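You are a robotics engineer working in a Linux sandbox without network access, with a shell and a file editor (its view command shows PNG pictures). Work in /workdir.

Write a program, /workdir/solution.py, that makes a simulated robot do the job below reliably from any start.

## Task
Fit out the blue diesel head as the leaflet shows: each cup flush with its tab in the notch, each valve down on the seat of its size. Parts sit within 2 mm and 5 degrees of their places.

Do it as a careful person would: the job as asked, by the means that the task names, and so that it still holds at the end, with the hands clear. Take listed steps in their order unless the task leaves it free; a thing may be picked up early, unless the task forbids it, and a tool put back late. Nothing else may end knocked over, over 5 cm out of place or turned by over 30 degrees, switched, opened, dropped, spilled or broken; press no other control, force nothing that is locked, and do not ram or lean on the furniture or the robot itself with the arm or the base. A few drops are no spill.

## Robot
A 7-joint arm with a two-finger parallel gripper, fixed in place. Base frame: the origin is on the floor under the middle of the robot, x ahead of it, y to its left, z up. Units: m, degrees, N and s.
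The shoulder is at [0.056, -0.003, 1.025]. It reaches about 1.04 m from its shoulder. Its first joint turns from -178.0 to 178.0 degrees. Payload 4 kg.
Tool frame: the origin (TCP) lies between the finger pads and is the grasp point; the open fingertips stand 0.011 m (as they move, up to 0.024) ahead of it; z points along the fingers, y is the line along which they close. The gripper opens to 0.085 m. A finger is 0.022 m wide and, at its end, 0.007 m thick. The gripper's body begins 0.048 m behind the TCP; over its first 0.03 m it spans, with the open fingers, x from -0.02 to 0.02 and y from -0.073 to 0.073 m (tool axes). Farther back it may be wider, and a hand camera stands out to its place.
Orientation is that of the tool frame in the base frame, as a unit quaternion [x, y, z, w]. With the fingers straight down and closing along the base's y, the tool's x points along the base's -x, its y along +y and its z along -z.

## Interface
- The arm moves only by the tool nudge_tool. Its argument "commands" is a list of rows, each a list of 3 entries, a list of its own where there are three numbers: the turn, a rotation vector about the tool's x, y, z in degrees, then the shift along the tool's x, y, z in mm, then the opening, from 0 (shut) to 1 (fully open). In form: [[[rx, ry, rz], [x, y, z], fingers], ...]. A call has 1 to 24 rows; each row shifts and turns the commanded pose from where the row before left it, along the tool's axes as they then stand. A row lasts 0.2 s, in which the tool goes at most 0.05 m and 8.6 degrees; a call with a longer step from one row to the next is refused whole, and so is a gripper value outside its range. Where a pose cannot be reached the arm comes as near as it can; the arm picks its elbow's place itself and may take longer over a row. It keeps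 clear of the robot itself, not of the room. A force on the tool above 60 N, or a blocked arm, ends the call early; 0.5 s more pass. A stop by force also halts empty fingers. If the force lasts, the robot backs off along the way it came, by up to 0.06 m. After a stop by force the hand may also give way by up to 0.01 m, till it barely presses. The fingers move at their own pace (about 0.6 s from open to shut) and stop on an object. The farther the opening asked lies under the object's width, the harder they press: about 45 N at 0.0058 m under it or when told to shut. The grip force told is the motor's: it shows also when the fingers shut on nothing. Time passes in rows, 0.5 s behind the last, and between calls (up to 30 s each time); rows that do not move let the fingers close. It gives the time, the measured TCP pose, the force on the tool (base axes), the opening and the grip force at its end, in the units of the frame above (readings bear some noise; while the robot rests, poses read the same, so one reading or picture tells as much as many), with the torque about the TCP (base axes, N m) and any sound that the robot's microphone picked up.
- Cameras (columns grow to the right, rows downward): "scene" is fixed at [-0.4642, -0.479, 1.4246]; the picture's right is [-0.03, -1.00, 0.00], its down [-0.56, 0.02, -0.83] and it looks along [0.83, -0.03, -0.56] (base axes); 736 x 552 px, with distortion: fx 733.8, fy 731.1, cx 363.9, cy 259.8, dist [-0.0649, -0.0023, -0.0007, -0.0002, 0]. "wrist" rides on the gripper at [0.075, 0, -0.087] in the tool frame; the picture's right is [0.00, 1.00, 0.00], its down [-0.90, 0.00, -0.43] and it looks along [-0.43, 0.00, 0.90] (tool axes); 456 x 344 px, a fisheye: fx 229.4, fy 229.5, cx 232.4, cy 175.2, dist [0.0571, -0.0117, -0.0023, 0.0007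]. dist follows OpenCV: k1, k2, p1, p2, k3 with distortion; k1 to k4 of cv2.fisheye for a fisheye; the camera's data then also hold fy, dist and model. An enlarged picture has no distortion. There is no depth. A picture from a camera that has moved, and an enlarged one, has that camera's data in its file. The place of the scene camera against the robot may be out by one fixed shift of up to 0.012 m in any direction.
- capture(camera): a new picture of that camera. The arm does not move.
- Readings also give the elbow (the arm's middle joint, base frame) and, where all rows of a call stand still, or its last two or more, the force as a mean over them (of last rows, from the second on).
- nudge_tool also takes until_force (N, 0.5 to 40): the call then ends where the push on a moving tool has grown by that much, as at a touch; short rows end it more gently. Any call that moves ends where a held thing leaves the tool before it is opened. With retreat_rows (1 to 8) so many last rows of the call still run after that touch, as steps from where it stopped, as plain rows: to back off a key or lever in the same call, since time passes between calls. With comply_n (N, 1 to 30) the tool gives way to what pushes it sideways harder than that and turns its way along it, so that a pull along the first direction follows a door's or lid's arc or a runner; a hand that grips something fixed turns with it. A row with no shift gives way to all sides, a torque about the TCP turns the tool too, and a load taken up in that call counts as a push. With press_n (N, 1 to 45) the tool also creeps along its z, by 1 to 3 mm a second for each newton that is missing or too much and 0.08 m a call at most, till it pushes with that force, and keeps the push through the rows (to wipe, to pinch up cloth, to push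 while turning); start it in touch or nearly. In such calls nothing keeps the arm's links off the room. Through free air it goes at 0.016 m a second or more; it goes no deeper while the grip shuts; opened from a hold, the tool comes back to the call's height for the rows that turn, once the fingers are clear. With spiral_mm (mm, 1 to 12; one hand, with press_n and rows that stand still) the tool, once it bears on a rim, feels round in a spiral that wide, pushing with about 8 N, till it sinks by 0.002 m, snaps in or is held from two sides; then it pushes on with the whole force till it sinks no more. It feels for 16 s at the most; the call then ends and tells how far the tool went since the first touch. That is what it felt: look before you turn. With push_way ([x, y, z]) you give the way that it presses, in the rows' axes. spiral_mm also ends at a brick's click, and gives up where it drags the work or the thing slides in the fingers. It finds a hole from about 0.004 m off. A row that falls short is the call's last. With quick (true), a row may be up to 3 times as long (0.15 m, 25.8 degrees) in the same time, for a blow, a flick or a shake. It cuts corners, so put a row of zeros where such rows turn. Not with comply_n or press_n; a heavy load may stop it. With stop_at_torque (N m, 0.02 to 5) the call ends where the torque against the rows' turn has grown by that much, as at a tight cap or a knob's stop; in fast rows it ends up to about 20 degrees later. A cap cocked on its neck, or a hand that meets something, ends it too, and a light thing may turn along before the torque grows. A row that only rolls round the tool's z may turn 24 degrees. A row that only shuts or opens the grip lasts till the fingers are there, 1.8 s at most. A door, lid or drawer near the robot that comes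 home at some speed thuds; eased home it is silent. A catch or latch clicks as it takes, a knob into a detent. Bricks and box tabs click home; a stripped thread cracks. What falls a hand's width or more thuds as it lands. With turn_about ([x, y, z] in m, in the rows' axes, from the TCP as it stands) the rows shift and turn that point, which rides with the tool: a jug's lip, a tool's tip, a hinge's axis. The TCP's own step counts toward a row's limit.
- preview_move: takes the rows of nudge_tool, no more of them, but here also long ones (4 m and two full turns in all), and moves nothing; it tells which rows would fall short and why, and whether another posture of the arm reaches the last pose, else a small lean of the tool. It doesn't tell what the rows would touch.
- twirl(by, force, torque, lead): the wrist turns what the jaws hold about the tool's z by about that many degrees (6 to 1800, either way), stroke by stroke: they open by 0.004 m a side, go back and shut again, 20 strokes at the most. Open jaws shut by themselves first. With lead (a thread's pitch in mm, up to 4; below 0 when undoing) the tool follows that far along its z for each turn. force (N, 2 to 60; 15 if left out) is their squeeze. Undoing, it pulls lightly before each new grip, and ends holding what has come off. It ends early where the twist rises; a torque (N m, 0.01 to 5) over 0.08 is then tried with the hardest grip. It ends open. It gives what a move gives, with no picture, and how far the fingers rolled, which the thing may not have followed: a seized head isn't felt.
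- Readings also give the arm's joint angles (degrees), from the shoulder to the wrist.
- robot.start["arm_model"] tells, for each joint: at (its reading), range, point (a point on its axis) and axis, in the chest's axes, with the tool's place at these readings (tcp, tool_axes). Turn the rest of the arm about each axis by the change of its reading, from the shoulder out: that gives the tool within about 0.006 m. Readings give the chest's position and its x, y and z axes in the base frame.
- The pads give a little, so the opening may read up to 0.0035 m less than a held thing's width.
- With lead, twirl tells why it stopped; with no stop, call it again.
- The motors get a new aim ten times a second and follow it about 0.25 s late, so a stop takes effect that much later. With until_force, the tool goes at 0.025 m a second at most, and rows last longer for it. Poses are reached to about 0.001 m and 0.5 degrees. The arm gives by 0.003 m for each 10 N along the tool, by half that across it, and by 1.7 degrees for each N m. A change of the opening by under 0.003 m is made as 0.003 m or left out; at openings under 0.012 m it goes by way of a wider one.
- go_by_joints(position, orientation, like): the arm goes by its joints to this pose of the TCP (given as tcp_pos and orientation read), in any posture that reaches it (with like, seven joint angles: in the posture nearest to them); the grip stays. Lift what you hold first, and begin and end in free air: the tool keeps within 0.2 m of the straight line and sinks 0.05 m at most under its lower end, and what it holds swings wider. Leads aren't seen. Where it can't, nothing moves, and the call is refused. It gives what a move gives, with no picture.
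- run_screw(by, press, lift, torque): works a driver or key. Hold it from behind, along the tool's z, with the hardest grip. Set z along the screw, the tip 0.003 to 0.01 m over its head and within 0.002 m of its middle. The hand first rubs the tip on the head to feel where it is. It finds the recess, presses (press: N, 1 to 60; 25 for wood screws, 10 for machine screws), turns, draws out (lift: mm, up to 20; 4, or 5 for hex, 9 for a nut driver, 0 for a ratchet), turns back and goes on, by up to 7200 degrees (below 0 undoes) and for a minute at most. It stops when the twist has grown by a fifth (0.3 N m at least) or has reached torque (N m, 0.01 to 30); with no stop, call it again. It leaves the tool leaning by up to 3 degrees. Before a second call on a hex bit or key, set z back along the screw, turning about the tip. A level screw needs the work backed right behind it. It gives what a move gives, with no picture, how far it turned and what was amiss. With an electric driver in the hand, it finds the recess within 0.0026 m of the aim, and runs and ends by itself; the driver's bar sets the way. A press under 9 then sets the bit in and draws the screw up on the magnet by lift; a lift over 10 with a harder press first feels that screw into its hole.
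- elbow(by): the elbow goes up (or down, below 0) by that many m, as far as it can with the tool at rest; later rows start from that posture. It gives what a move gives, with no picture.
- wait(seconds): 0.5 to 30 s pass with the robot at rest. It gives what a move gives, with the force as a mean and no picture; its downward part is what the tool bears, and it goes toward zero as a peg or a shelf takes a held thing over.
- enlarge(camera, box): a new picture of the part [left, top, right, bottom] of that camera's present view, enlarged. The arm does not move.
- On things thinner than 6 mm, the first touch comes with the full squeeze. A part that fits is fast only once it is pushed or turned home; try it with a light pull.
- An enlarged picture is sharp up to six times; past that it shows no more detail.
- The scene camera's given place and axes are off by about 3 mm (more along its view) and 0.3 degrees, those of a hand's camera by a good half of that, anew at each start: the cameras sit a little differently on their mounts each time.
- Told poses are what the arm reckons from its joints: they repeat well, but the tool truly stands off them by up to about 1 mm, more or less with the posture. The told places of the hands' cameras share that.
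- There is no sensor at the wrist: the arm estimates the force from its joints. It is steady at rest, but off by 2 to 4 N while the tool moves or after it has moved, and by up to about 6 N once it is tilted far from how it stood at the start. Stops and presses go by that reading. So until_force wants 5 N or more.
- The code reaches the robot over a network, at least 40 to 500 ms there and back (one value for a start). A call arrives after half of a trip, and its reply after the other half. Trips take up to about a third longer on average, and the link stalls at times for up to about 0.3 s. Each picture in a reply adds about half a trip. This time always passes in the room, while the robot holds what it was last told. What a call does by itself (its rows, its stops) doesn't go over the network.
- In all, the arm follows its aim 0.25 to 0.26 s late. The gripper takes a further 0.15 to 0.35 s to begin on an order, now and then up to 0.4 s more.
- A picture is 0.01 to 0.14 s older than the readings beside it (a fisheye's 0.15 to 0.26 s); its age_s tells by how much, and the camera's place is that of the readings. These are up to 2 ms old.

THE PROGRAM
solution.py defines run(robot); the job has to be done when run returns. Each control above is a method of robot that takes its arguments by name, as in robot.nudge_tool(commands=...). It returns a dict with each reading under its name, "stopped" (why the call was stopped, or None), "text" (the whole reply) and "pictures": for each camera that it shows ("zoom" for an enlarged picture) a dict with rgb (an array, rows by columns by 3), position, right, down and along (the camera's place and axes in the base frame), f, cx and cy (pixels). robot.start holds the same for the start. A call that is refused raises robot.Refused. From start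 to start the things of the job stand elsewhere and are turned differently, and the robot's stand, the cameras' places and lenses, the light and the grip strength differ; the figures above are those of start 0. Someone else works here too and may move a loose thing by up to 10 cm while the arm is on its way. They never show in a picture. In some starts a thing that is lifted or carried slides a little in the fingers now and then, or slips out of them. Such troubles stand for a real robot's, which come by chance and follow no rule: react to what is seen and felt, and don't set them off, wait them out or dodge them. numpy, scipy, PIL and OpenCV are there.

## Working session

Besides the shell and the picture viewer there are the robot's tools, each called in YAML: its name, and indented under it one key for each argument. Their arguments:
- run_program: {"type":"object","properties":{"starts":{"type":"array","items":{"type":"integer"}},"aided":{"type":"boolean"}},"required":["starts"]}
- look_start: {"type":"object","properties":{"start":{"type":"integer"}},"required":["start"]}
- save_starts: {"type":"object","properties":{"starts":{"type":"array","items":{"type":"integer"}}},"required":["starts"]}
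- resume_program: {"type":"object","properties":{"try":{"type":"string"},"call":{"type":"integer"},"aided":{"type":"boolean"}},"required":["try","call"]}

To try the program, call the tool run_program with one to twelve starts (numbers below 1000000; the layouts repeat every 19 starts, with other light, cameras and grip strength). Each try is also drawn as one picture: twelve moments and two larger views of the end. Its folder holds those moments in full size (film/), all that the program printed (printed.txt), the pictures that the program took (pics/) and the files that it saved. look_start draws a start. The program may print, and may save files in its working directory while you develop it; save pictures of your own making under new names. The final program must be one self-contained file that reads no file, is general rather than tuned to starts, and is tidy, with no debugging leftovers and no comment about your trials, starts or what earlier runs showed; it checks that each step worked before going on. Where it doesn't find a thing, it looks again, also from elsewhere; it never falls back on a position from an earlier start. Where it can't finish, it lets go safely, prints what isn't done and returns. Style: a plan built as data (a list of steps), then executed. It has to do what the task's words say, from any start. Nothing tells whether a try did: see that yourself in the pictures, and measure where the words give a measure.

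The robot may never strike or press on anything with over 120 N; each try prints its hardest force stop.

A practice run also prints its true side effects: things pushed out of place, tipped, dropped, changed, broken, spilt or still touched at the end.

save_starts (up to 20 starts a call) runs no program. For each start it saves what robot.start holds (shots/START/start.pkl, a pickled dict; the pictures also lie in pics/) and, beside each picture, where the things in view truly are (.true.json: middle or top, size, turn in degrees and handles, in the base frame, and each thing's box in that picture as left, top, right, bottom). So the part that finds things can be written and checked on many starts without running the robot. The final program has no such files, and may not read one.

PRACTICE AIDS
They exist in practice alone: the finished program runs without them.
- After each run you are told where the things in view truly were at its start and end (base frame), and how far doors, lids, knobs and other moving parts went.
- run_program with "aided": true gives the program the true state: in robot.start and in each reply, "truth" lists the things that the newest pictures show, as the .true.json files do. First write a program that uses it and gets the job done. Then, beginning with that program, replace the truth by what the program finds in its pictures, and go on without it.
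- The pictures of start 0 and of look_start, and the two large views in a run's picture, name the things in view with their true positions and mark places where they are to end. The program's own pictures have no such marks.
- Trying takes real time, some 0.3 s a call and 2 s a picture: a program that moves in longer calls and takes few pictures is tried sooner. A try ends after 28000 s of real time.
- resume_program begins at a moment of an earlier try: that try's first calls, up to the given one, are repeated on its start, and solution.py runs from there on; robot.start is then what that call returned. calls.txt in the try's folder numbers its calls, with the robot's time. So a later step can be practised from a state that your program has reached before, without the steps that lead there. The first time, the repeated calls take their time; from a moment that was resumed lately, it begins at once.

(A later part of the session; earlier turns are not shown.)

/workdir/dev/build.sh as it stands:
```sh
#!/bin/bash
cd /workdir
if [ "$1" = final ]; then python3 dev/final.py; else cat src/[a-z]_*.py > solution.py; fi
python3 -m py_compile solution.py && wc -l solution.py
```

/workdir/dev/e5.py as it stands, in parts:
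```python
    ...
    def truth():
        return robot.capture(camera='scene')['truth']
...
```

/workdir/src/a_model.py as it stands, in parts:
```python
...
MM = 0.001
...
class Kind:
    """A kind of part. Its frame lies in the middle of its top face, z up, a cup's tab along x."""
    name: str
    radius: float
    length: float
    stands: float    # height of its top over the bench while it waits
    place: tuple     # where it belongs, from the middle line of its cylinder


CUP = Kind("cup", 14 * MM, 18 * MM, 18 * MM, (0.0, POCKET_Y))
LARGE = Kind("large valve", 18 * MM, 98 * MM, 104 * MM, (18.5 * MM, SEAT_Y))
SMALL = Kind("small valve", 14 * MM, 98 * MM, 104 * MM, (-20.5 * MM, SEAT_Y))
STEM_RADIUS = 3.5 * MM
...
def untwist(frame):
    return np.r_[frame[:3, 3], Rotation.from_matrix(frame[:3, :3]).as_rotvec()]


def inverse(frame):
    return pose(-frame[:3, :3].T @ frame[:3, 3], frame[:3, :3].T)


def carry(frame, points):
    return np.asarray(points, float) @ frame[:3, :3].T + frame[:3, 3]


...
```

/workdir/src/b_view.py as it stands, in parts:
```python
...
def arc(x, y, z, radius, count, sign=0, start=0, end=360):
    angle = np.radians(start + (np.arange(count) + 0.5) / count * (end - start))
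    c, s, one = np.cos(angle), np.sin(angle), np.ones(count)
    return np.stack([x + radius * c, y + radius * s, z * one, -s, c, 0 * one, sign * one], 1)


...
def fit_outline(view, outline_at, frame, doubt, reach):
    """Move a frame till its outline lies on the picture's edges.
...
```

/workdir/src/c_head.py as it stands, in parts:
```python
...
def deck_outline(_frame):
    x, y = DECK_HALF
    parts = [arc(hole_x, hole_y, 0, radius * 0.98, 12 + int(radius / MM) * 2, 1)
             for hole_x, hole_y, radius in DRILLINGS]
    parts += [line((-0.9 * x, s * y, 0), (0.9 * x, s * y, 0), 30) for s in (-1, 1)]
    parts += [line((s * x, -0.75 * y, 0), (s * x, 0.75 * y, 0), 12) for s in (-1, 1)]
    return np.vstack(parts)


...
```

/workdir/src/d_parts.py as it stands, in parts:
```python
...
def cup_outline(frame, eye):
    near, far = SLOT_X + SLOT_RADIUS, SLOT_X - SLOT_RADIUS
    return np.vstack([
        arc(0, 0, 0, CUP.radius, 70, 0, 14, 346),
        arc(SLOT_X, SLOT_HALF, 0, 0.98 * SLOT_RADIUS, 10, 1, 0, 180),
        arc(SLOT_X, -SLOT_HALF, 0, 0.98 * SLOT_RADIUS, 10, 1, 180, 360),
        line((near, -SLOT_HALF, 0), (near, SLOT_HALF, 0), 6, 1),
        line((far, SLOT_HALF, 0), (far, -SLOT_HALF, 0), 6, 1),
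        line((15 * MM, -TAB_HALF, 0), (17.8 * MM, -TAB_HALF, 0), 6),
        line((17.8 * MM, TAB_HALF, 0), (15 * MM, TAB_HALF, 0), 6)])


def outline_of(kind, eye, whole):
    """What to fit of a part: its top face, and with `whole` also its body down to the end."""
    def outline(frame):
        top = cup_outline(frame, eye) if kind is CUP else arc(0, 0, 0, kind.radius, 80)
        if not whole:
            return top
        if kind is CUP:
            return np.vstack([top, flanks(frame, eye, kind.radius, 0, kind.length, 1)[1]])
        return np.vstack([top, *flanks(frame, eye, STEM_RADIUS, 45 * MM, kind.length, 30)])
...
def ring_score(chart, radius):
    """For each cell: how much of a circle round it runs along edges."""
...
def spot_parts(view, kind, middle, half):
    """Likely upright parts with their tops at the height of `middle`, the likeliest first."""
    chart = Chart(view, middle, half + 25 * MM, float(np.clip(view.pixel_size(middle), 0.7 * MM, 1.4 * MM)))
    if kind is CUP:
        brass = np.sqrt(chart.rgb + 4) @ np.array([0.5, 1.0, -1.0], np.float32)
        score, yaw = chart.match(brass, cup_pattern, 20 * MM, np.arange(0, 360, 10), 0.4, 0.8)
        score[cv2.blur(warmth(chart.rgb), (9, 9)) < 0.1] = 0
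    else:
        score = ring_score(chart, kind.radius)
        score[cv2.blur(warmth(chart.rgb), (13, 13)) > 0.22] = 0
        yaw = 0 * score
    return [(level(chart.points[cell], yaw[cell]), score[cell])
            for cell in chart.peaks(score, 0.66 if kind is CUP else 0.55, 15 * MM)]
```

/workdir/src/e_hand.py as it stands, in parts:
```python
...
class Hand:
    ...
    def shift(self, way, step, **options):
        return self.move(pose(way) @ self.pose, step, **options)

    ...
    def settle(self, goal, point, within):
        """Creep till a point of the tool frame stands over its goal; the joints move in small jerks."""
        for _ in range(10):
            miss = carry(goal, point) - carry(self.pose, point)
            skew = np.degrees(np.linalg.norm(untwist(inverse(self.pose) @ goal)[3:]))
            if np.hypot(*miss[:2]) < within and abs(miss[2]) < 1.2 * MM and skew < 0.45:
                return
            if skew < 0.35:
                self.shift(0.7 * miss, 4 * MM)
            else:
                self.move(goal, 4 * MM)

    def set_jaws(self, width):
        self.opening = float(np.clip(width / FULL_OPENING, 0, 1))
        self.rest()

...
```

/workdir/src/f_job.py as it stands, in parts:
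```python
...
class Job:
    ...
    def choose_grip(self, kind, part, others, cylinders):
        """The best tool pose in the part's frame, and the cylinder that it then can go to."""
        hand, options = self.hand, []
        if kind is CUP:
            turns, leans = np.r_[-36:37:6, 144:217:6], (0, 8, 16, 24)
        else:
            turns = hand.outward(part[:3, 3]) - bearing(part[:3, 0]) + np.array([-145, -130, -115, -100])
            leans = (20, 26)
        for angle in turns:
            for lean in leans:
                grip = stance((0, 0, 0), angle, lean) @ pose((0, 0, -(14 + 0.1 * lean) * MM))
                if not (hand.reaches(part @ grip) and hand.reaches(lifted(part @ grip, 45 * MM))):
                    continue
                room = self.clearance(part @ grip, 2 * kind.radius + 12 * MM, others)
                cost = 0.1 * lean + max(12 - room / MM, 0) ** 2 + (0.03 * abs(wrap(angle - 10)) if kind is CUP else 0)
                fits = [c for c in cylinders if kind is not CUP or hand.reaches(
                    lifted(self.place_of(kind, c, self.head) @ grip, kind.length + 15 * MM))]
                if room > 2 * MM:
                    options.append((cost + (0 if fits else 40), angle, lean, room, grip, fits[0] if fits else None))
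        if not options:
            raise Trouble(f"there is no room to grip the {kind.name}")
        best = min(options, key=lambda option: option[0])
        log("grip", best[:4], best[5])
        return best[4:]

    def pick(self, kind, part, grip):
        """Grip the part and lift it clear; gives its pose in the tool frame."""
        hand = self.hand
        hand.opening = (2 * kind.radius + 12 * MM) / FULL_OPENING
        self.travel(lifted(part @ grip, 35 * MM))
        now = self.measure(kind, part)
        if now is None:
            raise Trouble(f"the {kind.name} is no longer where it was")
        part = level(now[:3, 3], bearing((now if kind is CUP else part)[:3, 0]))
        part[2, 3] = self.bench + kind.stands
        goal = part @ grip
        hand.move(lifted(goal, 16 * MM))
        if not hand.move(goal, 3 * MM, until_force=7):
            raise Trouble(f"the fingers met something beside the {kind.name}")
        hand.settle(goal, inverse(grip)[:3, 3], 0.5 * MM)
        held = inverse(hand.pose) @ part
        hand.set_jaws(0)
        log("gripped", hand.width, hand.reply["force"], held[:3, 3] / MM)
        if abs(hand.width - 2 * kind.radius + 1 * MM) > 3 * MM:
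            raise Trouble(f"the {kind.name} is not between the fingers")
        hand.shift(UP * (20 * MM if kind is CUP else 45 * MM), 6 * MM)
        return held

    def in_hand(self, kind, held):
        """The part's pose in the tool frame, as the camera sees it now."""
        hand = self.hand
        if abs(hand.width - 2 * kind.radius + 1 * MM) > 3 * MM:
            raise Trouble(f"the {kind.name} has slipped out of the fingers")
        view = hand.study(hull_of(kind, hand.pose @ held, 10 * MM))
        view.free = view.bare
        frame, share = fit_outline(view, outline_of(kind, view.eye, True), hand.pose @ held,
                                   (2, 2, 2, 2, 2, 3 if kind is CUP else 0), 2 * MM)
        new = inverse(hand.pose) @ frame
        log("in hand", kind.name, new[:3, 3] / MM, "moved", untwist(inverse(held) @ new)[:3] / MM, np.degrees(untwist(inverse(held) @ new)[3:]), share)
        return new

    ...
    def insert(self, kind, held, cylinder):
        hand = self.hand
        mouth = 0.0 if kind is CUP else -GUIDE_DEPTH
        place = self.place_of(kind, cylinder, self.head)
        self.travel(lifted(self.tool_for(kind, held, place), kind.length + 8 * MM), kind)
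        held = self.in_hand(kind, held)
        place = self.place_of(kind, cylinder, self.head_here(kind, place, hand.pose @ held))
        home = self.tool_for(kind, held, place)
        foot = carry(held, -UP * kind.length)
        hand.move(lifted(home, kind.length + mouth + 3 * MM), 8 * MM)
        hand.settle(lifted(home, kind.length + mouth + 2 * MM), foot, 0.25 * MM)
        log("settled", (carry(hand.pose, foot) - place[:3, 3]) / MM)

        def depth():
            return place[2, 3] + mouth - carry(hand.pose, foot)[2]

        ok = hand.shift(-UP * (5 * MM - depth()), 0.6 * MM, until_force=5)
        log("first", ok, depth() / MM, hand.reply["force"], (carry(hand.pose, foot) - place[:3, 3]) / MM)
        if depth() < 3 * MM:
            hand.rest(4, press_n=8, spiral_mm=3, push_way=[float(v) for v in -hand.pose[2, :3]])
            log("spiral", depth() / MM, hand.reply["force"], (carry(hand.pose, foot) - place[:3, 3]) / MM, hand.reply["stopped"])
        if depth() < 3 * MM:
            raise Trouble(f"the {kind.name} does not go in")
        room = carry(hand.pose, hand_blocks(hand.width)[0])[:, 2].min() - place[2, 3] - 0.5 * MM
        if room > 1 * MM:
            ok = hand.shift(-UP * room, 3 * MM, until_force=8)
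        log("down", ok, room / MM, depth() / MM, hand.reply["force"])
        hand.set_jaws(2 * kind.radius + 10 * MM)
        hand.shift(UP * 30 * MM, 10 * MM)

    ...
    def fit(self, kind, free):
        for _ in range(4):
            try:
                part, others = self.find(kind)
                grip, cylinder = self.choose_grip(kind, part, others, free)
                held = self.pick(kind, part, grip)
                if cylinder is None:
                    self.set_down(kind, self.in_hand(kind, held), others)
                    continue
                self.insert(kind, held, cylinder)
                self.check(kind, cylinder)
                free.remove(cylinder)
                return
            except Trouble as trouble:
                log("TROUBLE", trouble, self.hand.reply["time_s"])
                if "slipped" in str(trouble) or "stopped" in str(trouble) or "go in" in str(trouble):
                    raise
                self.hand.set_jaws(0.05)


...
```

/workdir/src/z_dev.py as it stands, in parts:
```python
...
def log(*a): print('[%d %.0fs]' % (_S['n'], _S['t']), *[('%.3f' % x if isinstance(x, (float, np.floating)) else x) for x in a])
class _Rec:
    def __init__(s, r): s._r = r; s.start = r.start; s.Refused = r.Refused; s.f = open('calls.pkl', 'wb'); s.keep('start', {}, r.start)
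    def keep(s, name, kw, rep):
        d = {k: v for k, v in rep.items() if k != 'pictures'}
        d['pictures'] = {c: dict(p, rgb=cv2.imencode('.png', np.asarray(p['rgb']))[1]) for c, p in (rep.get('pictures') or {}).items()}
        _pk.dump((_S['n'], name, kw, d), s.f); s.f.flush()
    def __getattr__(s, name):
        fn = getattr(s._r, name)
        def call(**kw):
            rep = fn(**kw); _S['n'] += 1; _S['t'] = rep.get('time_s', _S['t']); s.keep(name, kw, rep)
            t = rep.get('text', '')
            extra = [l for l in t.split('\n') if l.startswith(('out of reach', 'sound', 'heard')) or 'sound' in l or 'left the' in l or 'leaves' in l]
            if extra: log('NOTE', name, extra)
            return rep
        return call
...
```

```bash
cd /workdir; python3 - <<'EOF'
import re
def sub(p,a,b,n=1):
    s=open(p).read(); assert a in s,(p,a); open(p,'w').write(s.replace(a,b) if n==0 else s.replace(a,b,n))
sub('src/a_model.py','''    radius: float
    length: float''','''    radius: float
    face: float      # radius of its top face, inside the chamfer
    length: float''')
sub('src/a_model.py','"cup", 14 * MM,','"cup", 14 * MM, 13.9 * MM,')
sub('src/a_model.py','"large valve", 18 * MM,','"large valve", 18 * MM, 17.5 * MM,')
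sub('src/a_model.py','"small valve", 14 * MM,','"small valve", 14 * MM, 13.5 * MM,')
sub('src/c_head.py','radius * 0.98','radius - 0.12 * MM')
sub('src/d_parts.py','arc(0, 0, 0, CUP.radius, 70','arc(0, 0, 0, CUP.face, 70')
sub('src/d_parts.py','else arc(0, 0, 0, kind.radius, 80)','else arc(0, 0, 0, kind.face, 80)')
sub('src/d_parts.py','score = ring_score(chart, kind.radius)','score = ring_score(chart, kind.face)')
sub('src/f_job.py','''        frame, share = fit_outline(view, outline_of(kind, view.eye, True), hand.pose @ held,
                                   (2, 2, 2, 2, 2, 3 if kind is CUP else 0), 2 * MM)
''','''        whole = outline_of(kind, view.eye, True)

        def between_pads(frame):
            outline = whole(frame)
            across = carry(inverse(hand.pose) @ frame, outline[:, :3])[:, 1]
            return outline[np.abs(across - held[1, 3]) < kind.radius - 1.5 * MM]

        frame, share = fit_outline(view, between_pads, hand.pose @ held,
                                   (2, 2, 2, 2, 2, 3 if kind is CUP else 0), 2 * MM)
''')
sub('src/f_job.py','(0, 8, 16, 24)','(0, 8, 16, 24, 32, -8, -16, -24, -32)')
sub('src/f_job.py','-(14 + 0.1 * lean) * MM','-(14 + 0.1 * abs(lean)) * MM')
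sub('src/f_job.py','cost = 0.1 * lean +','cost = 0.1 * abs(lean) +')
sub('src/e_hand.py','for _ in range(10):\n            miss','for _ in range(4):\n            miss')
sub('src/f_job.py','foot, 0.25 * MM)','foot, 0.4 * MM)\n        free_air = np.array(hand.reply["force"])')
sub('src/f_job.py','inverse(grip)[:3, 3], 0.5 * MM)','inverse(grip)[:3, 3], 0.7 * MM)')
sub('src/f_job.py','''        hand.set_jaws(2 * kind.radius + 10 * MM)
''','''        for _ in range(4):
            push = (hand.reply["force"] - free_air) * (1, 1, 0)
            if np.linalg.norm(push) < 2:
                break
            hand.shift(push * 0.15 * MM, 1 * MM)
            log("ease", push, hand.reply["force"])
        log("release", (carry(hand.pose, foot) - place[:3, 3]) / MM, truth(hand))
        hand.set_jaws(2 * kind.radius + 10 * MM)
        log("released", hand.reply["force"], truth(hand))
''')
sub('src/f_job.py','''np.degrees(untwist(inverse(held) @ new)[3:]), share)''','''np.degrees(untwist(inverse(held) @ new)[3:]), share, truth(hand))''')
sub('src/z_dev.py','class _Rec:','''def truth(hand):
    t = [x for x in (hand.reply.get('truth') or []) if 'block' not in x['name'] and 'leaflet' not in x['name']]
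    if not t: return ''
    x = min(t, key=lambda x: np.linalg.norm(np.r_[x['centre'][:2], x['foot_top_z'][1]] - carry(hand.pose, (0, 0, 0.015))))
    return 'TRUE %s yaw %s tilt %s top %s' % (x['centre'], x['yaw'], x['tilt'], x['foot_top_z'][1])
class _Rec:''')
EOF
dev/build.sh
```

```text
940 solution.py
```

run_program:
  starts: [0,1,2]
  aided: true

```text
start 0: the program ran to its end; ended at 61 s after 32 calls; force stops 0; side effects: none; picture: runs/008_start0/film.png
truly, at the start (base frame, m): large intake valve middle [0.329, -0.446, 0.795], turned -139.0 degrees; small exhaust valve middle [0.371, -0.41, 0.795], turned -139.0 degrees; precombustion cup middle [0.206, -0.569, 0.749], turned -86.0 degrees; large intake valve middle [0.335, -0.369, 0.795], turned -139.0 degrees; small exhaust valve middle [0.287, -0.482, 0.795], turned -139.0 degrees; precombustion cup middle [0.156, -0.616, 0.749], turned -154.0 degrees; large intake valve middle [0.252, -0.441, 0.795], turned -139.0 degrees; small exhaust valve middle [0.294, -0.405, 0.795], turned -139.0 degrees; precombustion cup middle [0.136, -0.787, 0.749], turned -68.0 degrees; valve block middle [0.311, -0.426, 0.76], turned -139.0 degrees
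truly, at the end (base frame, m): large intake valve middle [0.329, -0.446, 0.795], turned -139.0 degrees; small exhaust valve middle [0.371, -0.41, 0.795], turned -139.0 degrees; precombustion cup middle [0.206, -0.569, 0.749], turned -86.0 degrees; large intake valve middle [0.335, -0.369, 0.795], turned -139.0 degrees; small exhaust valve middle [0.287, -0.482, 0.795], turned -139.0 degrees; precombustion cup middle [0.156, -0.616, 0.749], turned -154.0 degrees; large intake valve middle [0.252, -0.441, 0.795], turned -139.0 degrees; small exhaust valve middle [0.294, -0.405, 0.795], turned -139.0 degrees; precombustion cup middle [0.117, -0.75, 0.749], turned 123.0 degrees; leaflet middle [0.46, -0.75, 0.873], turned -137.0 degrees; valve block middle [0.311, -0.426, 0.76], turned -139.0 degrees; new gear middle [0.066, -0.903, 0.778], turned -135.0 degrees
[0 0s] spot cup [([0.137, -0.786], 0.93), ([0.209, -0.569], 0.92), ([0.158, -0.618], 0.91)]
[0 0s] spot large valve [([0.33, -0.448], 0.96), ([0.254, -0.442], 0.95), ([0.336, -0.371], 0.92), ([0.052, -0.747], 0.6), ([0.07, -0.6], 0.59)]
[0 0s] spot small valve [([0.289, -0.483], 0.9), ([0.372, -0.411], 0.87), ([0.061, -0.748], 0.8), ([0.123, -0.558], 0.74), ([0.079, -0.601], 0.74), ([0.295, -0.406], 0.74), ([0.33, -0.452], 0.71), ([0.256, -0.445], 0.65)]
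[2 11s] head [ 325.3  -620.41  854.01] yaw 45.17 tilt 0.29 0.638 0.769
[4 13s] cal [ 326.13 -620.61  853.34] yaw 45.16 tilt 0.29 0.857
[6 16s] cal [ 323.67 -621.09  854.41] yaw 45.12 tilt 0.18 0.819
[8 19s] cal [ 323.16 -623.9   854.32] yaw 45.10 tilt 0.11 0.829
[10 22s] cal [ 324.17 -621.73  854.09] yaw 45.20 tilt 0.09 0.865
[12 26s] cal [ 325.81 -620.08  854.11] yaw 45.18 tilt 0.23 0.833
[12 26s] mount [-1.91  1.36 -0.36] [-0.15 -0.07  0.09] [ 325.7  -622.68  855.24] yaw 45.04 tilt 0.09 [ 0.  -0.  -1.3  1.   0.3  0.2 -0.3  0.1  0.5 -0.3  0.3 -0.6 -0.5  0.6  0.3 -0.1  0.3 -0.9  0.6 -0.9  0.4 -0.3 -0.9  0.8  0.3  0.2 -0.1 -0.2 -0.   0.4]
[15 34s] felt -0.339 [0.0, 0.0, 1.8]
[18 38s] spot cup [([0.137, -0.786], 0.95), ([0.157, -0.619], 0.94), ([0.208, -0.57], 0.85)]
[18 38s] spot large valve []
[18 38s] spot small valve []
[19 38s] measure cup [ 138.16 -785.97  758.62] yaw -159.02 tilt 0.23 0.949 1.000
[19 38s] grip (np.float64(2.38), np.int64(36), -16, 0.01976188820906089) 1
[22 47s] measure cup [ 137.4  -785.92  757.32] yaw -157.52 tilt 0.10 0.953 0.956
[26 53s] gripped 0.028 [-1.8, -1.2, 1.7] [-0.46 -0.44 15.77]
[28 56s] NOTE nudge_tool ['stopped in row 5: the held thing left the tool; the commanded pose is now the measured one']
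[28 56s] TROUBLE the arm was stopped on its way: stopped in row 5: the held thing left the tool; the commanded pose is now the measured one 55.900

start 1: the program ran to its end; ended at 340 s after 180 calls; force stops 0; side effects: diesel exhaust is still touched; picture: runs/008_start1/film.png
truly, at the start (base frame, m): large intake valve middle [0.302, -0.47, 0.795], turned -142.0 degrees; small exhaust valve middle [0.346, -0.436, 0.795], turned -142.0 degrees; precombustion cup middle [0.191, -0.549, 0.749], turned -96.0 degrees; large intake valve middle [0.313, -0.394, 0.795], turned -142.0 degrees; small exhaust valve middle [0.259, -0.504, 0.795], turned -142.0 degrees; precombustion cup middle [0.129, -0.698, 0.749], turned -133.0 degrees; large intake valve middle [0.226, -0.461, 0.795], turned -142.0 degrees; small exhaust valve middle [0.269, -0.427, 0.795], turned -142.0 degrees; precombustion cup middle [0.135, -0.632, 0.749], turned -72.0 degrees; valve block middle [0.286, -0.449, 0.76], turned -142.0 degrees
truly, at the end (base frame, m): small exhaust valve middle [0.346, -0.436, 0.795], turned -142.0 degrees; precombustion cup middle [0.248, -0.658, 0.846], turned -138.0 degrees; large intake valve middle [0.255, -0.804, 0.75], turned -4.0 degrees; small exhaust valve middle [0.259, -0.504, 0.795], turned -142.0 degrees; precombustion cup middle [0.361, -0.545, 0.846], turned -136.0 degrees; large intake valve middle [0.462, -0.598, 0.789], turned -132.0 degrees; small exhaust valve middle [0.314, -0.63, 0.917], turned -134.0 degrees; precombustion cup middle [0.305, -0.602, 0.846], turned -135.0 degrees; leaflet middle [0.447, -0.771, 0.873], turned -136.0 degrees; valve block middle [0.286, -0.449, 0.76], turned -142.0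 degrees; new gear middle [0.066, -0.903, 0.778], turned -135.0 degrees
7.0 tilt 4 top 0.937
[129 238s] released [0.1, 0.3, -0.3] TRUE [0.344, -0.619, 0.886] yaw -168.0 tilt 10 top 0.937
[131 240s] check large valve 1 [-0.04  0.12  2.11] [ 0.09 -0.09  0.  ] 0.872 0.400
[132 240s] spot large valve [([0.227, -0.453], 0.79)]
[134 243s] spot cup []
[134 243s] spot large valve [([0.227, -0.461], 0.9)]
[134 243s] spot small valve [([0.348, -0.436], 0.85), ([0.271, -0.428], 0.84), ([0.26, -0.504], 0.61), ([0.224, -0.461], 0.56)]
[135 243s] measure large valve [ 227.83 -461.    844.58] yaw 0.00 tilt 0.24 0.935 0.887
[135 243s] grip (9.695501811527691, np.float64(-185.0027016048772), 20, 0.009225923250606125) 2
[137 247s] measure large valve [ 227.01 -460.46  844.67] yaw -0.00 tilt 0.48 0.886 0.875
[142 254s] gripped 0.035 [0.2, 0.1, -0.4] [ 0.02 -0.41 16.28]
[145 260s] in hand large valve [-2.15  1.14 18.07] moved [ 2.78  1.31 -0.94] [-0.77 -0.89 -0.  ] 0.773 TRUE [0.403, -0.559, 0.911] yaw -163.0 tilt 1 top 0.961
[146 260s] head here [ 0.64 -0.26  0.05] [ 327.42 -621.76  854.95] yaw 44.97 tilt 0.09 0.896
[151 267s] settled [ -0.55   0.06 -15.46]
[152 271s] first False 1.256 [-1.0, -0.1, 0.2] [ -0.45   0.06 -19.26]
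[153 288s] spiral 3.349 [0.6, -0.1, 5.3] [ -2.49  -2.89 -21.35] None
[154 290s] down False 65.817 3.529 [-0.7, -0.4, -0.1]
[154 290s] release [ -3.85  -2.19 -21.53] TRUE [0.396, -0.56, 0.886] yaw -162.0 tilt 3 top 0.936
[155 291s] released [-0.3, -0.2, -1.3] TRUE [0.361, -0.545, 0.846] yaw -136.0 tilt 0 top 0.855
[157 292s] check large valve 2 [-0.07  0.07  2.18] [ 0.1  -0.27  0.  ] 0.898 0.438
[159 295s] spot cup []
[159 295s] spot large valve []
[159 295s] spot small valve [([0.271, -0.427], 0.85), ([0.347, -0.436], 0.68)]
[160 295s] measure small valve [ 270.34 -426.55  846.68] yaw 0.00 tilt 0.67 0.890 0.775
[160 295s] grip (2.0, np.float64(-208.75872695655846), 20, 0.044768156161608084) 0
[162 298s] measure small valve [ 267.88 -425.2   847.57] yaw 0.00 tilt 0.21 0.740 0.875
[165 303s] gripped 0.028 [0.7, 0.1, -0.6] [ 0.54  0.39 16.19]
[168 310s] in hand small valve [ 2.49  0.99 11.12] moved [-2.83  2.25  4.09] [-1.01 -0.88 -0.  ] 0.559 TRUE [0.265, -0.704, 0.909] yaw -155.0 tilt 0 top 0.959
[169 310s] head here [ 0.58 -0.83  0.29] [ 327.35 -622.33  855.19] yaw 44.95 tilt 0.08 0.880
[174 316s] settled [  0.14  -0.71 -13.7 ]
[175 319s] first False -4.502 [-1.1, 1.1, 0.3] [  0.37  -0.33 -13.5 ]
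[176 337s] spiral -1.002 [-0.7, -1.7, 6.8] [  3.03  -0.6  -17.  ] None
[176 337s] TROUBLE the small valve does not go in 336.600

start 2: the program ran to its end; ended at 215 s after 97 calls; force stops 0; side effects: diesel intake is still touched; picture: runs/008_start2/film.png
truly, at the start (base frame, m): large intake valve middle [0.36, -0.432, 0.795], turned -137.0 degrees; small exhaust valve middle [0.4, -0.395, 0.795], turned -137.0 degrees; precombustion cup middle [0.243, -0.532, 0.749], turned -79.0 degrees; large intake valve middle [0.363, -0.355, 0.795], turned -137.0 degrees; small exhaust valve middle [0.32, -0.47, 0.795], turned -137.0 degrees; precombustion cup middle [0.201, -0.573, 0.749], turned -130.0 degrees; large intake valve middle [0.283, -0.431, 0.795], turned -137.0 degrees; small exhaust valve middle [0.323, -0.393, 0.795], turned -137.0 degrees; precombustion cup middle [0.16, -0.739, 0.749], turned -80.0 degrees
truly, at the end (base frame, m): large intake valve middle [0.36, -0.432, 0.795], turned -137.0 degrees; small exhaust valve middle [0.4, -0.395, 0.795], turned -137.0 degrees; precombustion cup middle [0.362, -0.545, 0.846], turned -137.0 degrees; large intake valve middle [0.322, -0.622, 0.91], turned -166.0 degrees; small exhaust valve middle [0.32, -0.47, 0.795], turned -137.0 degrees; precombustion cup middle [0.248, -0.658, 0.846], turned -132.0 degrees; large intake valve middle [0.283, -0.431, 0.795], turned -137.0 degrees; small exhaust valve middle [0.323, -0.393, 0.795], turned -137.0 degrees; precombustion cup middle [0.305, -0.602, 0.846], turned -131.0 degrees; leaflet middle [0.472, -0.734, 0.873], turned -136.0 degrees; valve block middle [0.342, -0.413, 0.76], turned -137.0 degrees; new gear middle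 [0.066, -0.903, 0.778], turned -135.0 degrees
st False 3.350 [0.2, 0.1, 1.6] [ 0.53 -0.86 -3.35]
[51 110s] down True 5.964 8.734 [1.9, -1.5, 1.0]
[52 111s] ease [ 1.2 -2.5  0. ] [1.4, 0.6, 0.0]
[52 111s] release [ 0.38 -1.61 -9.24] TRUE [0.361, -0.545, 0.856] yaw -137.0 tilt 1 top 0.866
[53 112s] released [1.3, 1.7, 0.5] TRUE [0.362, -0.545, 0.846] yaw -137.0 tilt 0 top 0.855
[55 114s] check cup 2 [-0.12 -0.06 -0.44] [ 0.11 -0.05 -1.88] 0.872 1.000
[58 126s] spot cup [([0.16, -0.739], 0.97)]
[58 126s] spot large valve []
[58 126s] spot small valve []
[59 126s] measure cup [ 161.51 -738.63  758.98] yaw -170.97 tilt 0.25 0.970 1.000
[59 126s] grip (np.float64(9.405112323621339), np.int64(162), -32, 0.010717380678602829) 1
[62 140s] measure cup [ 161.35 -738.32  758.87] yaw -170.12 tilt 0.03 0.928 0.947
[65 146s] gripped 0.028 [0.5, 2.5, -0.9] [-0.29 -0.23 17.94]
[68 152s] in hand cup [ 0.25  0.91 17.75] moved [0.01 1.19 0.44] [ 0.78 -0.36 -0.47] 0.915 TRUE [0.303, -0.602, 0.872] yaw -135.0 tilt 0 top 0.881
[69 152s] head here [ 0.19 -0.27  0.22] [ 324.41 -622.28  855.22] yaw 44.87 tilt 0.04 0.906
[73 157s] settled [-0.26  0.11  2.49]
[74 161s] first True 5.511 [-0.4, -0.2, -0.6] [-0.16  0.01 -5.51]
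[74 161s] down True 0.994 5.511 [-0.4, -0.2, -0.6]
[74 161s] release [-0.16  0.01 -5.51] TRUE [0.305, -0.602, 0.858] yaw -135.0 tilt 1 top 0.867
[75 162s] released [-0.2, -0.1, -0.2] TRUE [0.305, -0.602, 0.846] yaw -131.0 tilt 0 top 0.855
[77 164s] check cup 1 [ 0.01  0.03 -0.85] [-0.02 -0.08  3.62] 0.852 0.965
[80 171s] spot cup []
[80 171s] spot large valve [([0.362, -0.355], 0.89), ([0.359, -0.432], 0.76)]
[80 171s] spot small valve [([0.322, -0.393], 0.88), ([0.399, -0.395], 0.81), ([0.319, -0.469], 0.77)]
[81 171s] measure large valve [ 362.87 -355.14  843.98] yaw 0.00 tilt 0.06 0.936 0.912
[81 171s] grip (8.046830767741628, np.float64(-179.53431708295017), 20, 0.009540969547211417) 0
[83 175s] measure large valve [ 361.99 -355.58  844.68] yaw -0.00 tilt 0.60 0.896 0.825
[86 181s] gripped 0.035 [1.2, 1.6, 0.7] [ 0.28  0.29 15.33]
[89 188s] in hand large valve [-2.32 -0.44 17.97] moved [ 3.36 -0.69 -1.58] [-0.03 -1.19 -0.  ] 0.878 TRUE [0.291, -0.675, 0.91] yaw -177.0 tilt 0 top 0.96
[90 188s] head here [ 0.41 -0.49 -0.04] [ 324.63 -622.5   854.96] yaw 44.83 tilt 0.04 0.860
[91 191s] settled [  0.14   0.27 -15.03]
[92 194s] first False 1.235 [1.9, -0.3, 0.3] [  0.54  -0.03 -19.23]
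[93 212s] spiral 1.559 [-0.4, -0.5, 6.3] [  1.23   0.49 -19.56] None
[93 212s] TROUBLE the large valve does not go in 211.900
```

```bash
cd /workdir; wc -l src/*.py; cat src/a_model.py src/b_view.py
```

```text
  112 src/a_model.py
  190 src/b_view.py
   28 src/c_head.py
   79 src/d_parts.py
  171 src/e_hand.py
  331 src/f_job.py
   29 src/z_dev.py
  940 total
"""Fit three precombustion cups and six valves into the diesel head.

The head is found in the pictures and the hand camera is calibrated on it.
Each part is then found, gripped, measured in the fingers against the head,
set in, pressed home and checked. Lengths are in metres, angles in degrees.
"""
from dataclasses import dataclass

import cv2
import numpy as np
from scipy import ndimage
from scipy.optimize import least_squares
from scipy.spatial.transform import Rotation

MM = 0.001
UP = np.array([0.0, 0.0, 1.0])

# The head, in its own frame: origin in the middle of the deck, y toward the notches.
DECK_HALF = (135 * MM, 60 * MM)
DECK_OVER_BENCH = 115 * MM
BENCH_HEIGHT = 0.74
CYLINDERS = (-80 * MM, 0.0, 80 * MM)
POCKET_Y, POCKET_RADIUS = 27 * MM, 14.25 * MM
SEAT_Y, GUIDE_DEPTH = -12 * MM, 18 * MM
DRILLINGS = (
    [(x * MM, y * MM, 5 * MM) for x in (-120, -40, 40, 120) for y in (-44, 44)]
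    + [(c + x * MM, 53 * MM, 2.9 * MM) for c in CYLINDERS for x in (-27, 27)]
    + [(c, -47 * MM, 2.9 * MM) for c in CYLINDERS])


@dataclass(frozen=True)
class Kind:
    """A kind of part. Its frame lies in the middle of its top face, z up, a cup's tab along x."""
    name: str
    radius: float
    face: float      # radius of its top face, inside the chamfer
    length: float
    stands: float    # height of its top over the bench while it waits
    place: tuple     # where it belongs, from the middle line of its cylinder


CUP = Kind("cup", 14 * MM, 13.9 * MM, 18 * MM, 18 * MM, (0.0, POCKET_Y))
LARGE = Kind("large valve", 18 * MM, 17.5 * MM, 98 * MM, 104 * MM, (18.5 * MM, SEAT_Y))
SMALL = Kind("small valve", 14 * MM, 13.5 * MM, 98 * MM, 104 * MM, (-20.5 * MM, SEAT_Y))
STEM_RADIUS = 3.5 * MM
TAB_HALF, TAB_END = 2.4 * MM, 18.4 * MM
SLOT_X, SLOT_RADIUS, SLOT_HALF = -5.2 * MM, 3.25 * MM, 2.95 * MM


# ---------------------------------------------------------------- poses

def pose(position=(0, 0, 0), axes=None):
    out = np.eye(4)
    out[:3, 3] = position
    if axes is not None:
        out[:3, :3] = axes
    return out


def turn(axis, degrees):
    return pose(axes=Rotation.from_euler(axis, degrees, degrees=True).as_matrix())


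def level(position, yaw):
    return pose(position) @ turn("z", yaw)


def twist(six):
    """The pose for a shift (m) and a rotation vector (rad)."""
    return pose(six[:3], Rotation.from_rotvec(six[3:]).as_matrix())


def untwist(frame):
    return np.r_[frame[:3, 3], Rotation.from_matrix(frame[:3, :3]).as_rotvec()]


def inverse(frame):
    return pose(-frame[:3, :3].T @ frame[:3, 3], frame[:3, :3].T)


def carry(frame, points):
    return np.asarray(points, float) @ frame[:3, :3].T + frame[:3, 3]


def lifted(frame, height):
    return pose(UP * height) @ frame


def bearing(vector):
    return np.degrees(np.arctan2(vector[1], vector[0]))


def heading(degrees):
    return np.array([np.cos(np.radians(degrees)), np.sin(np.radians(degrees)), 0.0])


def wrap(degrees):
    return (degrees + 180) % 360 - 180


def tilt_of(frame):
    return np.degrees(np.arccos(np.clip(frame[2, 2], -1, 1)))


def unit(vectors):
    return vectors / (np.linalg.norm(vectors, axis=-1, keepdims=True) + 1e-12)


def corners(low, high):
    return np.array([(x, y, z) for x in (low[0], high[0]) for y in (low[1], high[1])
                     for z in (low[2], high[2])], float)


# ---------------------------------------------------------------- pictures

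class View:
    """A picture with its camera. `mount` corrects the camera's told pose."""

    def __init__(self, picture, mount=np.eye(4)):
        self.rgb = np.asarray(picture["rgb"], np.float32)
        u, _, vt = np.linalg.svd(np.array([picture[k] for k in ("right", "down", "along")], float).T)
        self.told = pose(picture["position"], u @ vt)
        self.pose = self.told @ mount
        self.focal = np.array([picture["f"], picture.get("fy", picture["f"])], float)
        self.centre = np.array([picture["cx"], picture["cy"]], float)
        self.lens = picture.get("model")
        self.dist = np.array(picture.get("dist", []), float)
        self.free = np.ones(self.rgb.shape[:2], np.uint8)
        if self.lens == "fisheye":
            lit = cv2.blur(self.rgb.max(axis=2), (5, 5)) > 4
            self.free = cv2.erode(lit.astype(np.uint8), np.ones((5, 5)))

    @property
    def eye(self):
        return self.pose[:3, 3]

    def project(self, points):
        local = (np.asarray(points, float) - self.eye) @ self.pose[:3, :3]
        if self.lens == "fisheye":
            off = np.hypot(local[..., 0], local[..., 1]) + 1e-12
            angle = np.minimum(np.arctan2(off, local[..., 2]), 1.5)
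            bent = angle * np.polyval(np.r_[self.dist[3::-1], 1], angle ** 2)
            flat = local[..., :2] * (bent / off)[..., None]
        else:
            flat = local[..., :2] / np.maximum(local[..., 2:], 1e-3)
            if self.dist.any():
                k1, k2, p1, p2, k3 = self.dist
                x, y = flat[..., 0], flat[..., 1]
                r2 = np.minimum(x * x + y * y, 1.0)
                gain = 1 + k1 * r2 + k2 * r2 ** 2 + k3 * r2 ** 3
                flat = np.stack([x * gain + 2 * p1 * x * y + p2 * (r2 + 2 * x * x),
                                 y * gain + p1 * (r2 + 2 * y * y) + 2 * p2 * x * y], -1)
        return flat * self.focal + self.centre

    def sample(self, image, pixels, how=cv2.INTER_LINEAR):
        """The image's values at a two-dimensional array of pixel places."""
        pixels = np.clip(pixels, -1e4, 1e4).astype(np.float32)
        return cv2.remap(image, pixels[..., 0], pixels[..., 1], how)

    def sees(self, points):
        return self.sample(self.free, self.project(points)[None], cv2.INTER_NEAREST)[0] > 0

    def hide(self, points):
        """Leave out what lies behind the hull of these points."""
        hull = cv2.convexHull(np.clip(self.project(points), -1e4, 1e4).astype(np.int32))
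        cv2.fillConvexPoly(self.free, hull, 0)

    def pixel_size(self, point):
        return np.linalg.norm(point - self.eye) / self.focal[0]


class Chart:
    """A picture laid onto a level plane: a map of all that lies at one height."""

    def __init__(self, view, middle, half, cell):
        count = int(half / cell)
        steps = np.arange(-count, count + 1) * cell
        x, y = np.meshgrid(steps, steps)
        self.points = np.stack([x, y, 0 * x], -1) + middle
        pixels = view.project(self.points)
        shrink = cell / view.pixel_size(middle)
        rgb = cv2.GaussianBlur(view.rgb, (0, 0), 0.4 * shrink) if shrink > 1.5 else view.rgb
        self.rgb = view.sample(rgb, pixels)
        self.seen = view.sample(view.free, pixels, cv2.INTER_NEAREST).astype(np.float32)
        self.cell = cell

    def grid(self, half):
        count = int(half / self.cell)
        return np.meshgrid(*[np.arange(-count, count + 1) * self.cell] * 2)

    def match(self, image, pattern, half, yaws, noise, least_seen=0.6):
        """Normalised correlation with a turned pattern: the best score and yaw for each cell."""
        x, y = self.grid(half)
        image = image * self.seen
        best, best_yaw = np.full(image.shape, -1.0), np.zeros(image.shape)

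        def spread(layer, kernel):
            return cv2.filter2D(layer, -1, kernel.astype(np.float32), borderType=cv2.BORDER_CONSTANT)

        for yaw in yaws:
            c, s, _ = heading(yaw)
            value, weight = pattern(c * x + s * y, c * y - s * x)
            value = cv2.GaussianBlur(value.astype(np.float32), (0, 0), 0.7)
            weight = weight / weight.sum()
            share = np.maximum(spread(self.seen, weight), 1e-3)
            mean, own = spread(image, weight) / share, spread(self.seen, weight * value) / share
            spreads = np.maximum(spread(image * image, weight) / share - mean ** 2, 0) + noise ** 2
            own_spread = np.maximum(spread(self.seen, weight * value ** 2) / share - own ** 2, 1e-3)
            score = (spread(image, weight * value) / share - mean * own) / np.sqrt(spreads * own_spread)
            score = np.where(share > least_seen, score * np.sqrt(share), -1)
            best_yaw[score > best] = yaw
            best = np.maximum(best, score)
        return best, best_yaw

    def peaks(self, score, least, apart):
        """Cells where the score peaks, the best first."""
        top = ndimage.maximum_filter(score, 2 * int(apart / self.cell) + 1)
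        cells = zip(*np.nonzero((score == top) & (score > least)))
        return sorted(cells, key=lambda cell: -score[cell])


def brightness(rgb):
    return np.log(rgb.mean(axis=-1) + 12)


def warmth(rgb):
    return (rgb[..., 0] + rgb[..., 1] - 2 * rgb[..., 2]) / (rgb.sum(axis=-1) + 30)


# ---------------------------------------------------------------- fitting outlines to edges
# An outline is an array of rows: point (3), direction along the edge (3), and a sign that is
# 1 where the picture must be brighter to the right of that direction, seen from above,
# -1 where it must be darker and 0 where it may be either.

def arc(x, y, z, radius, count, sign=0, start=0, end=360):
    angle = np.radians(start + (np.arange(count) + 0.5) / count * (end - start))
    c, s, one = np.cos(angle), np.sin(angle), np.ones(count)
    return np.stack([x + radius * c, y + radius * s, z * one, -s, c, 0 * one, sign * one], 1)


def line(start, end, count, sign=0):
    start, end = np.array(start, float), np.array(end, float)
    points = start + ((np.arange(count) + 0.5) / count)[:, None] * (end - start)
    return np.c_[points, np.tile(np.r_[unit(end - start), sign], (count, 1))]


def find_edges(view, layers, frame, outline, reach):
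    """For each point of the outline: its pixel, its normal and the way to the best edge along it."""
    pixels = view.project(carry(frame, outline[:, :3]))
    along = unit(view.project(carry(frame, outline[:, :3] + 1e-4 * outline[:, 3:6])) - pixels)
    normal = np.stack([-along[:, 1], along[:, 0]], 1)
    steps = np.arange(-reach - 1, reach + 1.01, 0.5)
    across = pixels[:, None] + steps[None, :, None] * normal[:, None]
    profile = sum(view.sample(layers, across + side * along[:, None]) for side in (-1.2, 0, 1.2)) / 3
    slope = profile[:, 2:] - profile[:, :-2]
    strength = np.linalg.norm(slope, axis=2)
    strength[slope[..., 0] * outline[:, 6:] < 0] = 0
    steps = steps[1:-1]
    rows = np.arange(len(outline))
    best = np.argmax((strength * np.exp(-0.5 * (steps / reach) ** 2))[:, 1:-1], axis=1) + 1
    before, top, after = (strength[rows, best + k] for k in (-1, 0, 1))
    shift = np.clip(0.5 * (before - after) / np.minimum(before - 2 * top + after, -1e-6), -1, 1)
    seen = view.sample(view.free, across, cv2.INTER_NEAREST).all(axis=1)
    return pixels, normal, steps[best] + 0.5 * shift, top, seen


def fit_outline(view, outline_at, frame, doubt, reach):
    """Move a frame till its outline lies on the picture's edges.

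    `doubt` holds how far the frame may be off along and about its own axes (mm, degrees), `reach`
    how far the outline may be off (m). Gives the frame and the share of the outline that fits.
    """
    root = np.sqrt(view.rgb + 4)
    layers = np.dstack([root.mean(axis=2), 0.7 * (root[..., 0] - root[..., 2]),
                        0.5 * (root[..., 1] - root[..., 0])])
    layers = cv2.GaussianBlur(layers, (0, 0), 0.7)
    scale = np.array(doubt, float) * np.r_[[MM] * 3, [np.radians(1)] * 3] + 1e-9
    start, state = frame, np.zeros(6)
    reach = float(np.clip(reach / view.pixel_size(frame[:3, 3]), 2, 24))
    for reach in np.r_[np.geomspace(reach, 2, 6), 2, 2]:
        outline = outline_at(frame)
        pixels, normal, offset, strength, seen = find_edges(view, layers, frame, outline, reach)
        if seen.sum() < 20:
            return frame, 0.0
        trust = seen * np.clip(strength / 0.3, 0, 1) ** 2

        def misses(at):
            moved = view.project(carry(start @ twist(at * scale), outline[:, :3]))
            return np.sum((moved - pixels) * normal, axis=1) - offset

        miss = misses(state)
        slopes = np.stack([(misses(state + 1e-3 * e) - miss) * 1e3 for e in np.eye(6)], 1)
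        step = np.zeros(6)
        for width in np.geomspace(reach, max(0.2 * reach, 0.4), 6):
            weight = trust / (1 + ((miss + slopes @ step) / width) ** 2) ** 2 / max(0.25 * reach, 0.6) ** 2
            step = -np.linalg.solve(slopes.T @ (slopes * weight[:, None]) + np.eye(6),
                                    slopes.T @ (miss * weight) + state)
        state = state + step
        frame = start @ twist(state * scale)
    fits = seen & (np.abs(misses(state)) < 0.9) & (strength > 0.15)
    return frame, fits.sum() / max(seen.sum(), 0.25 * len(outline))
```

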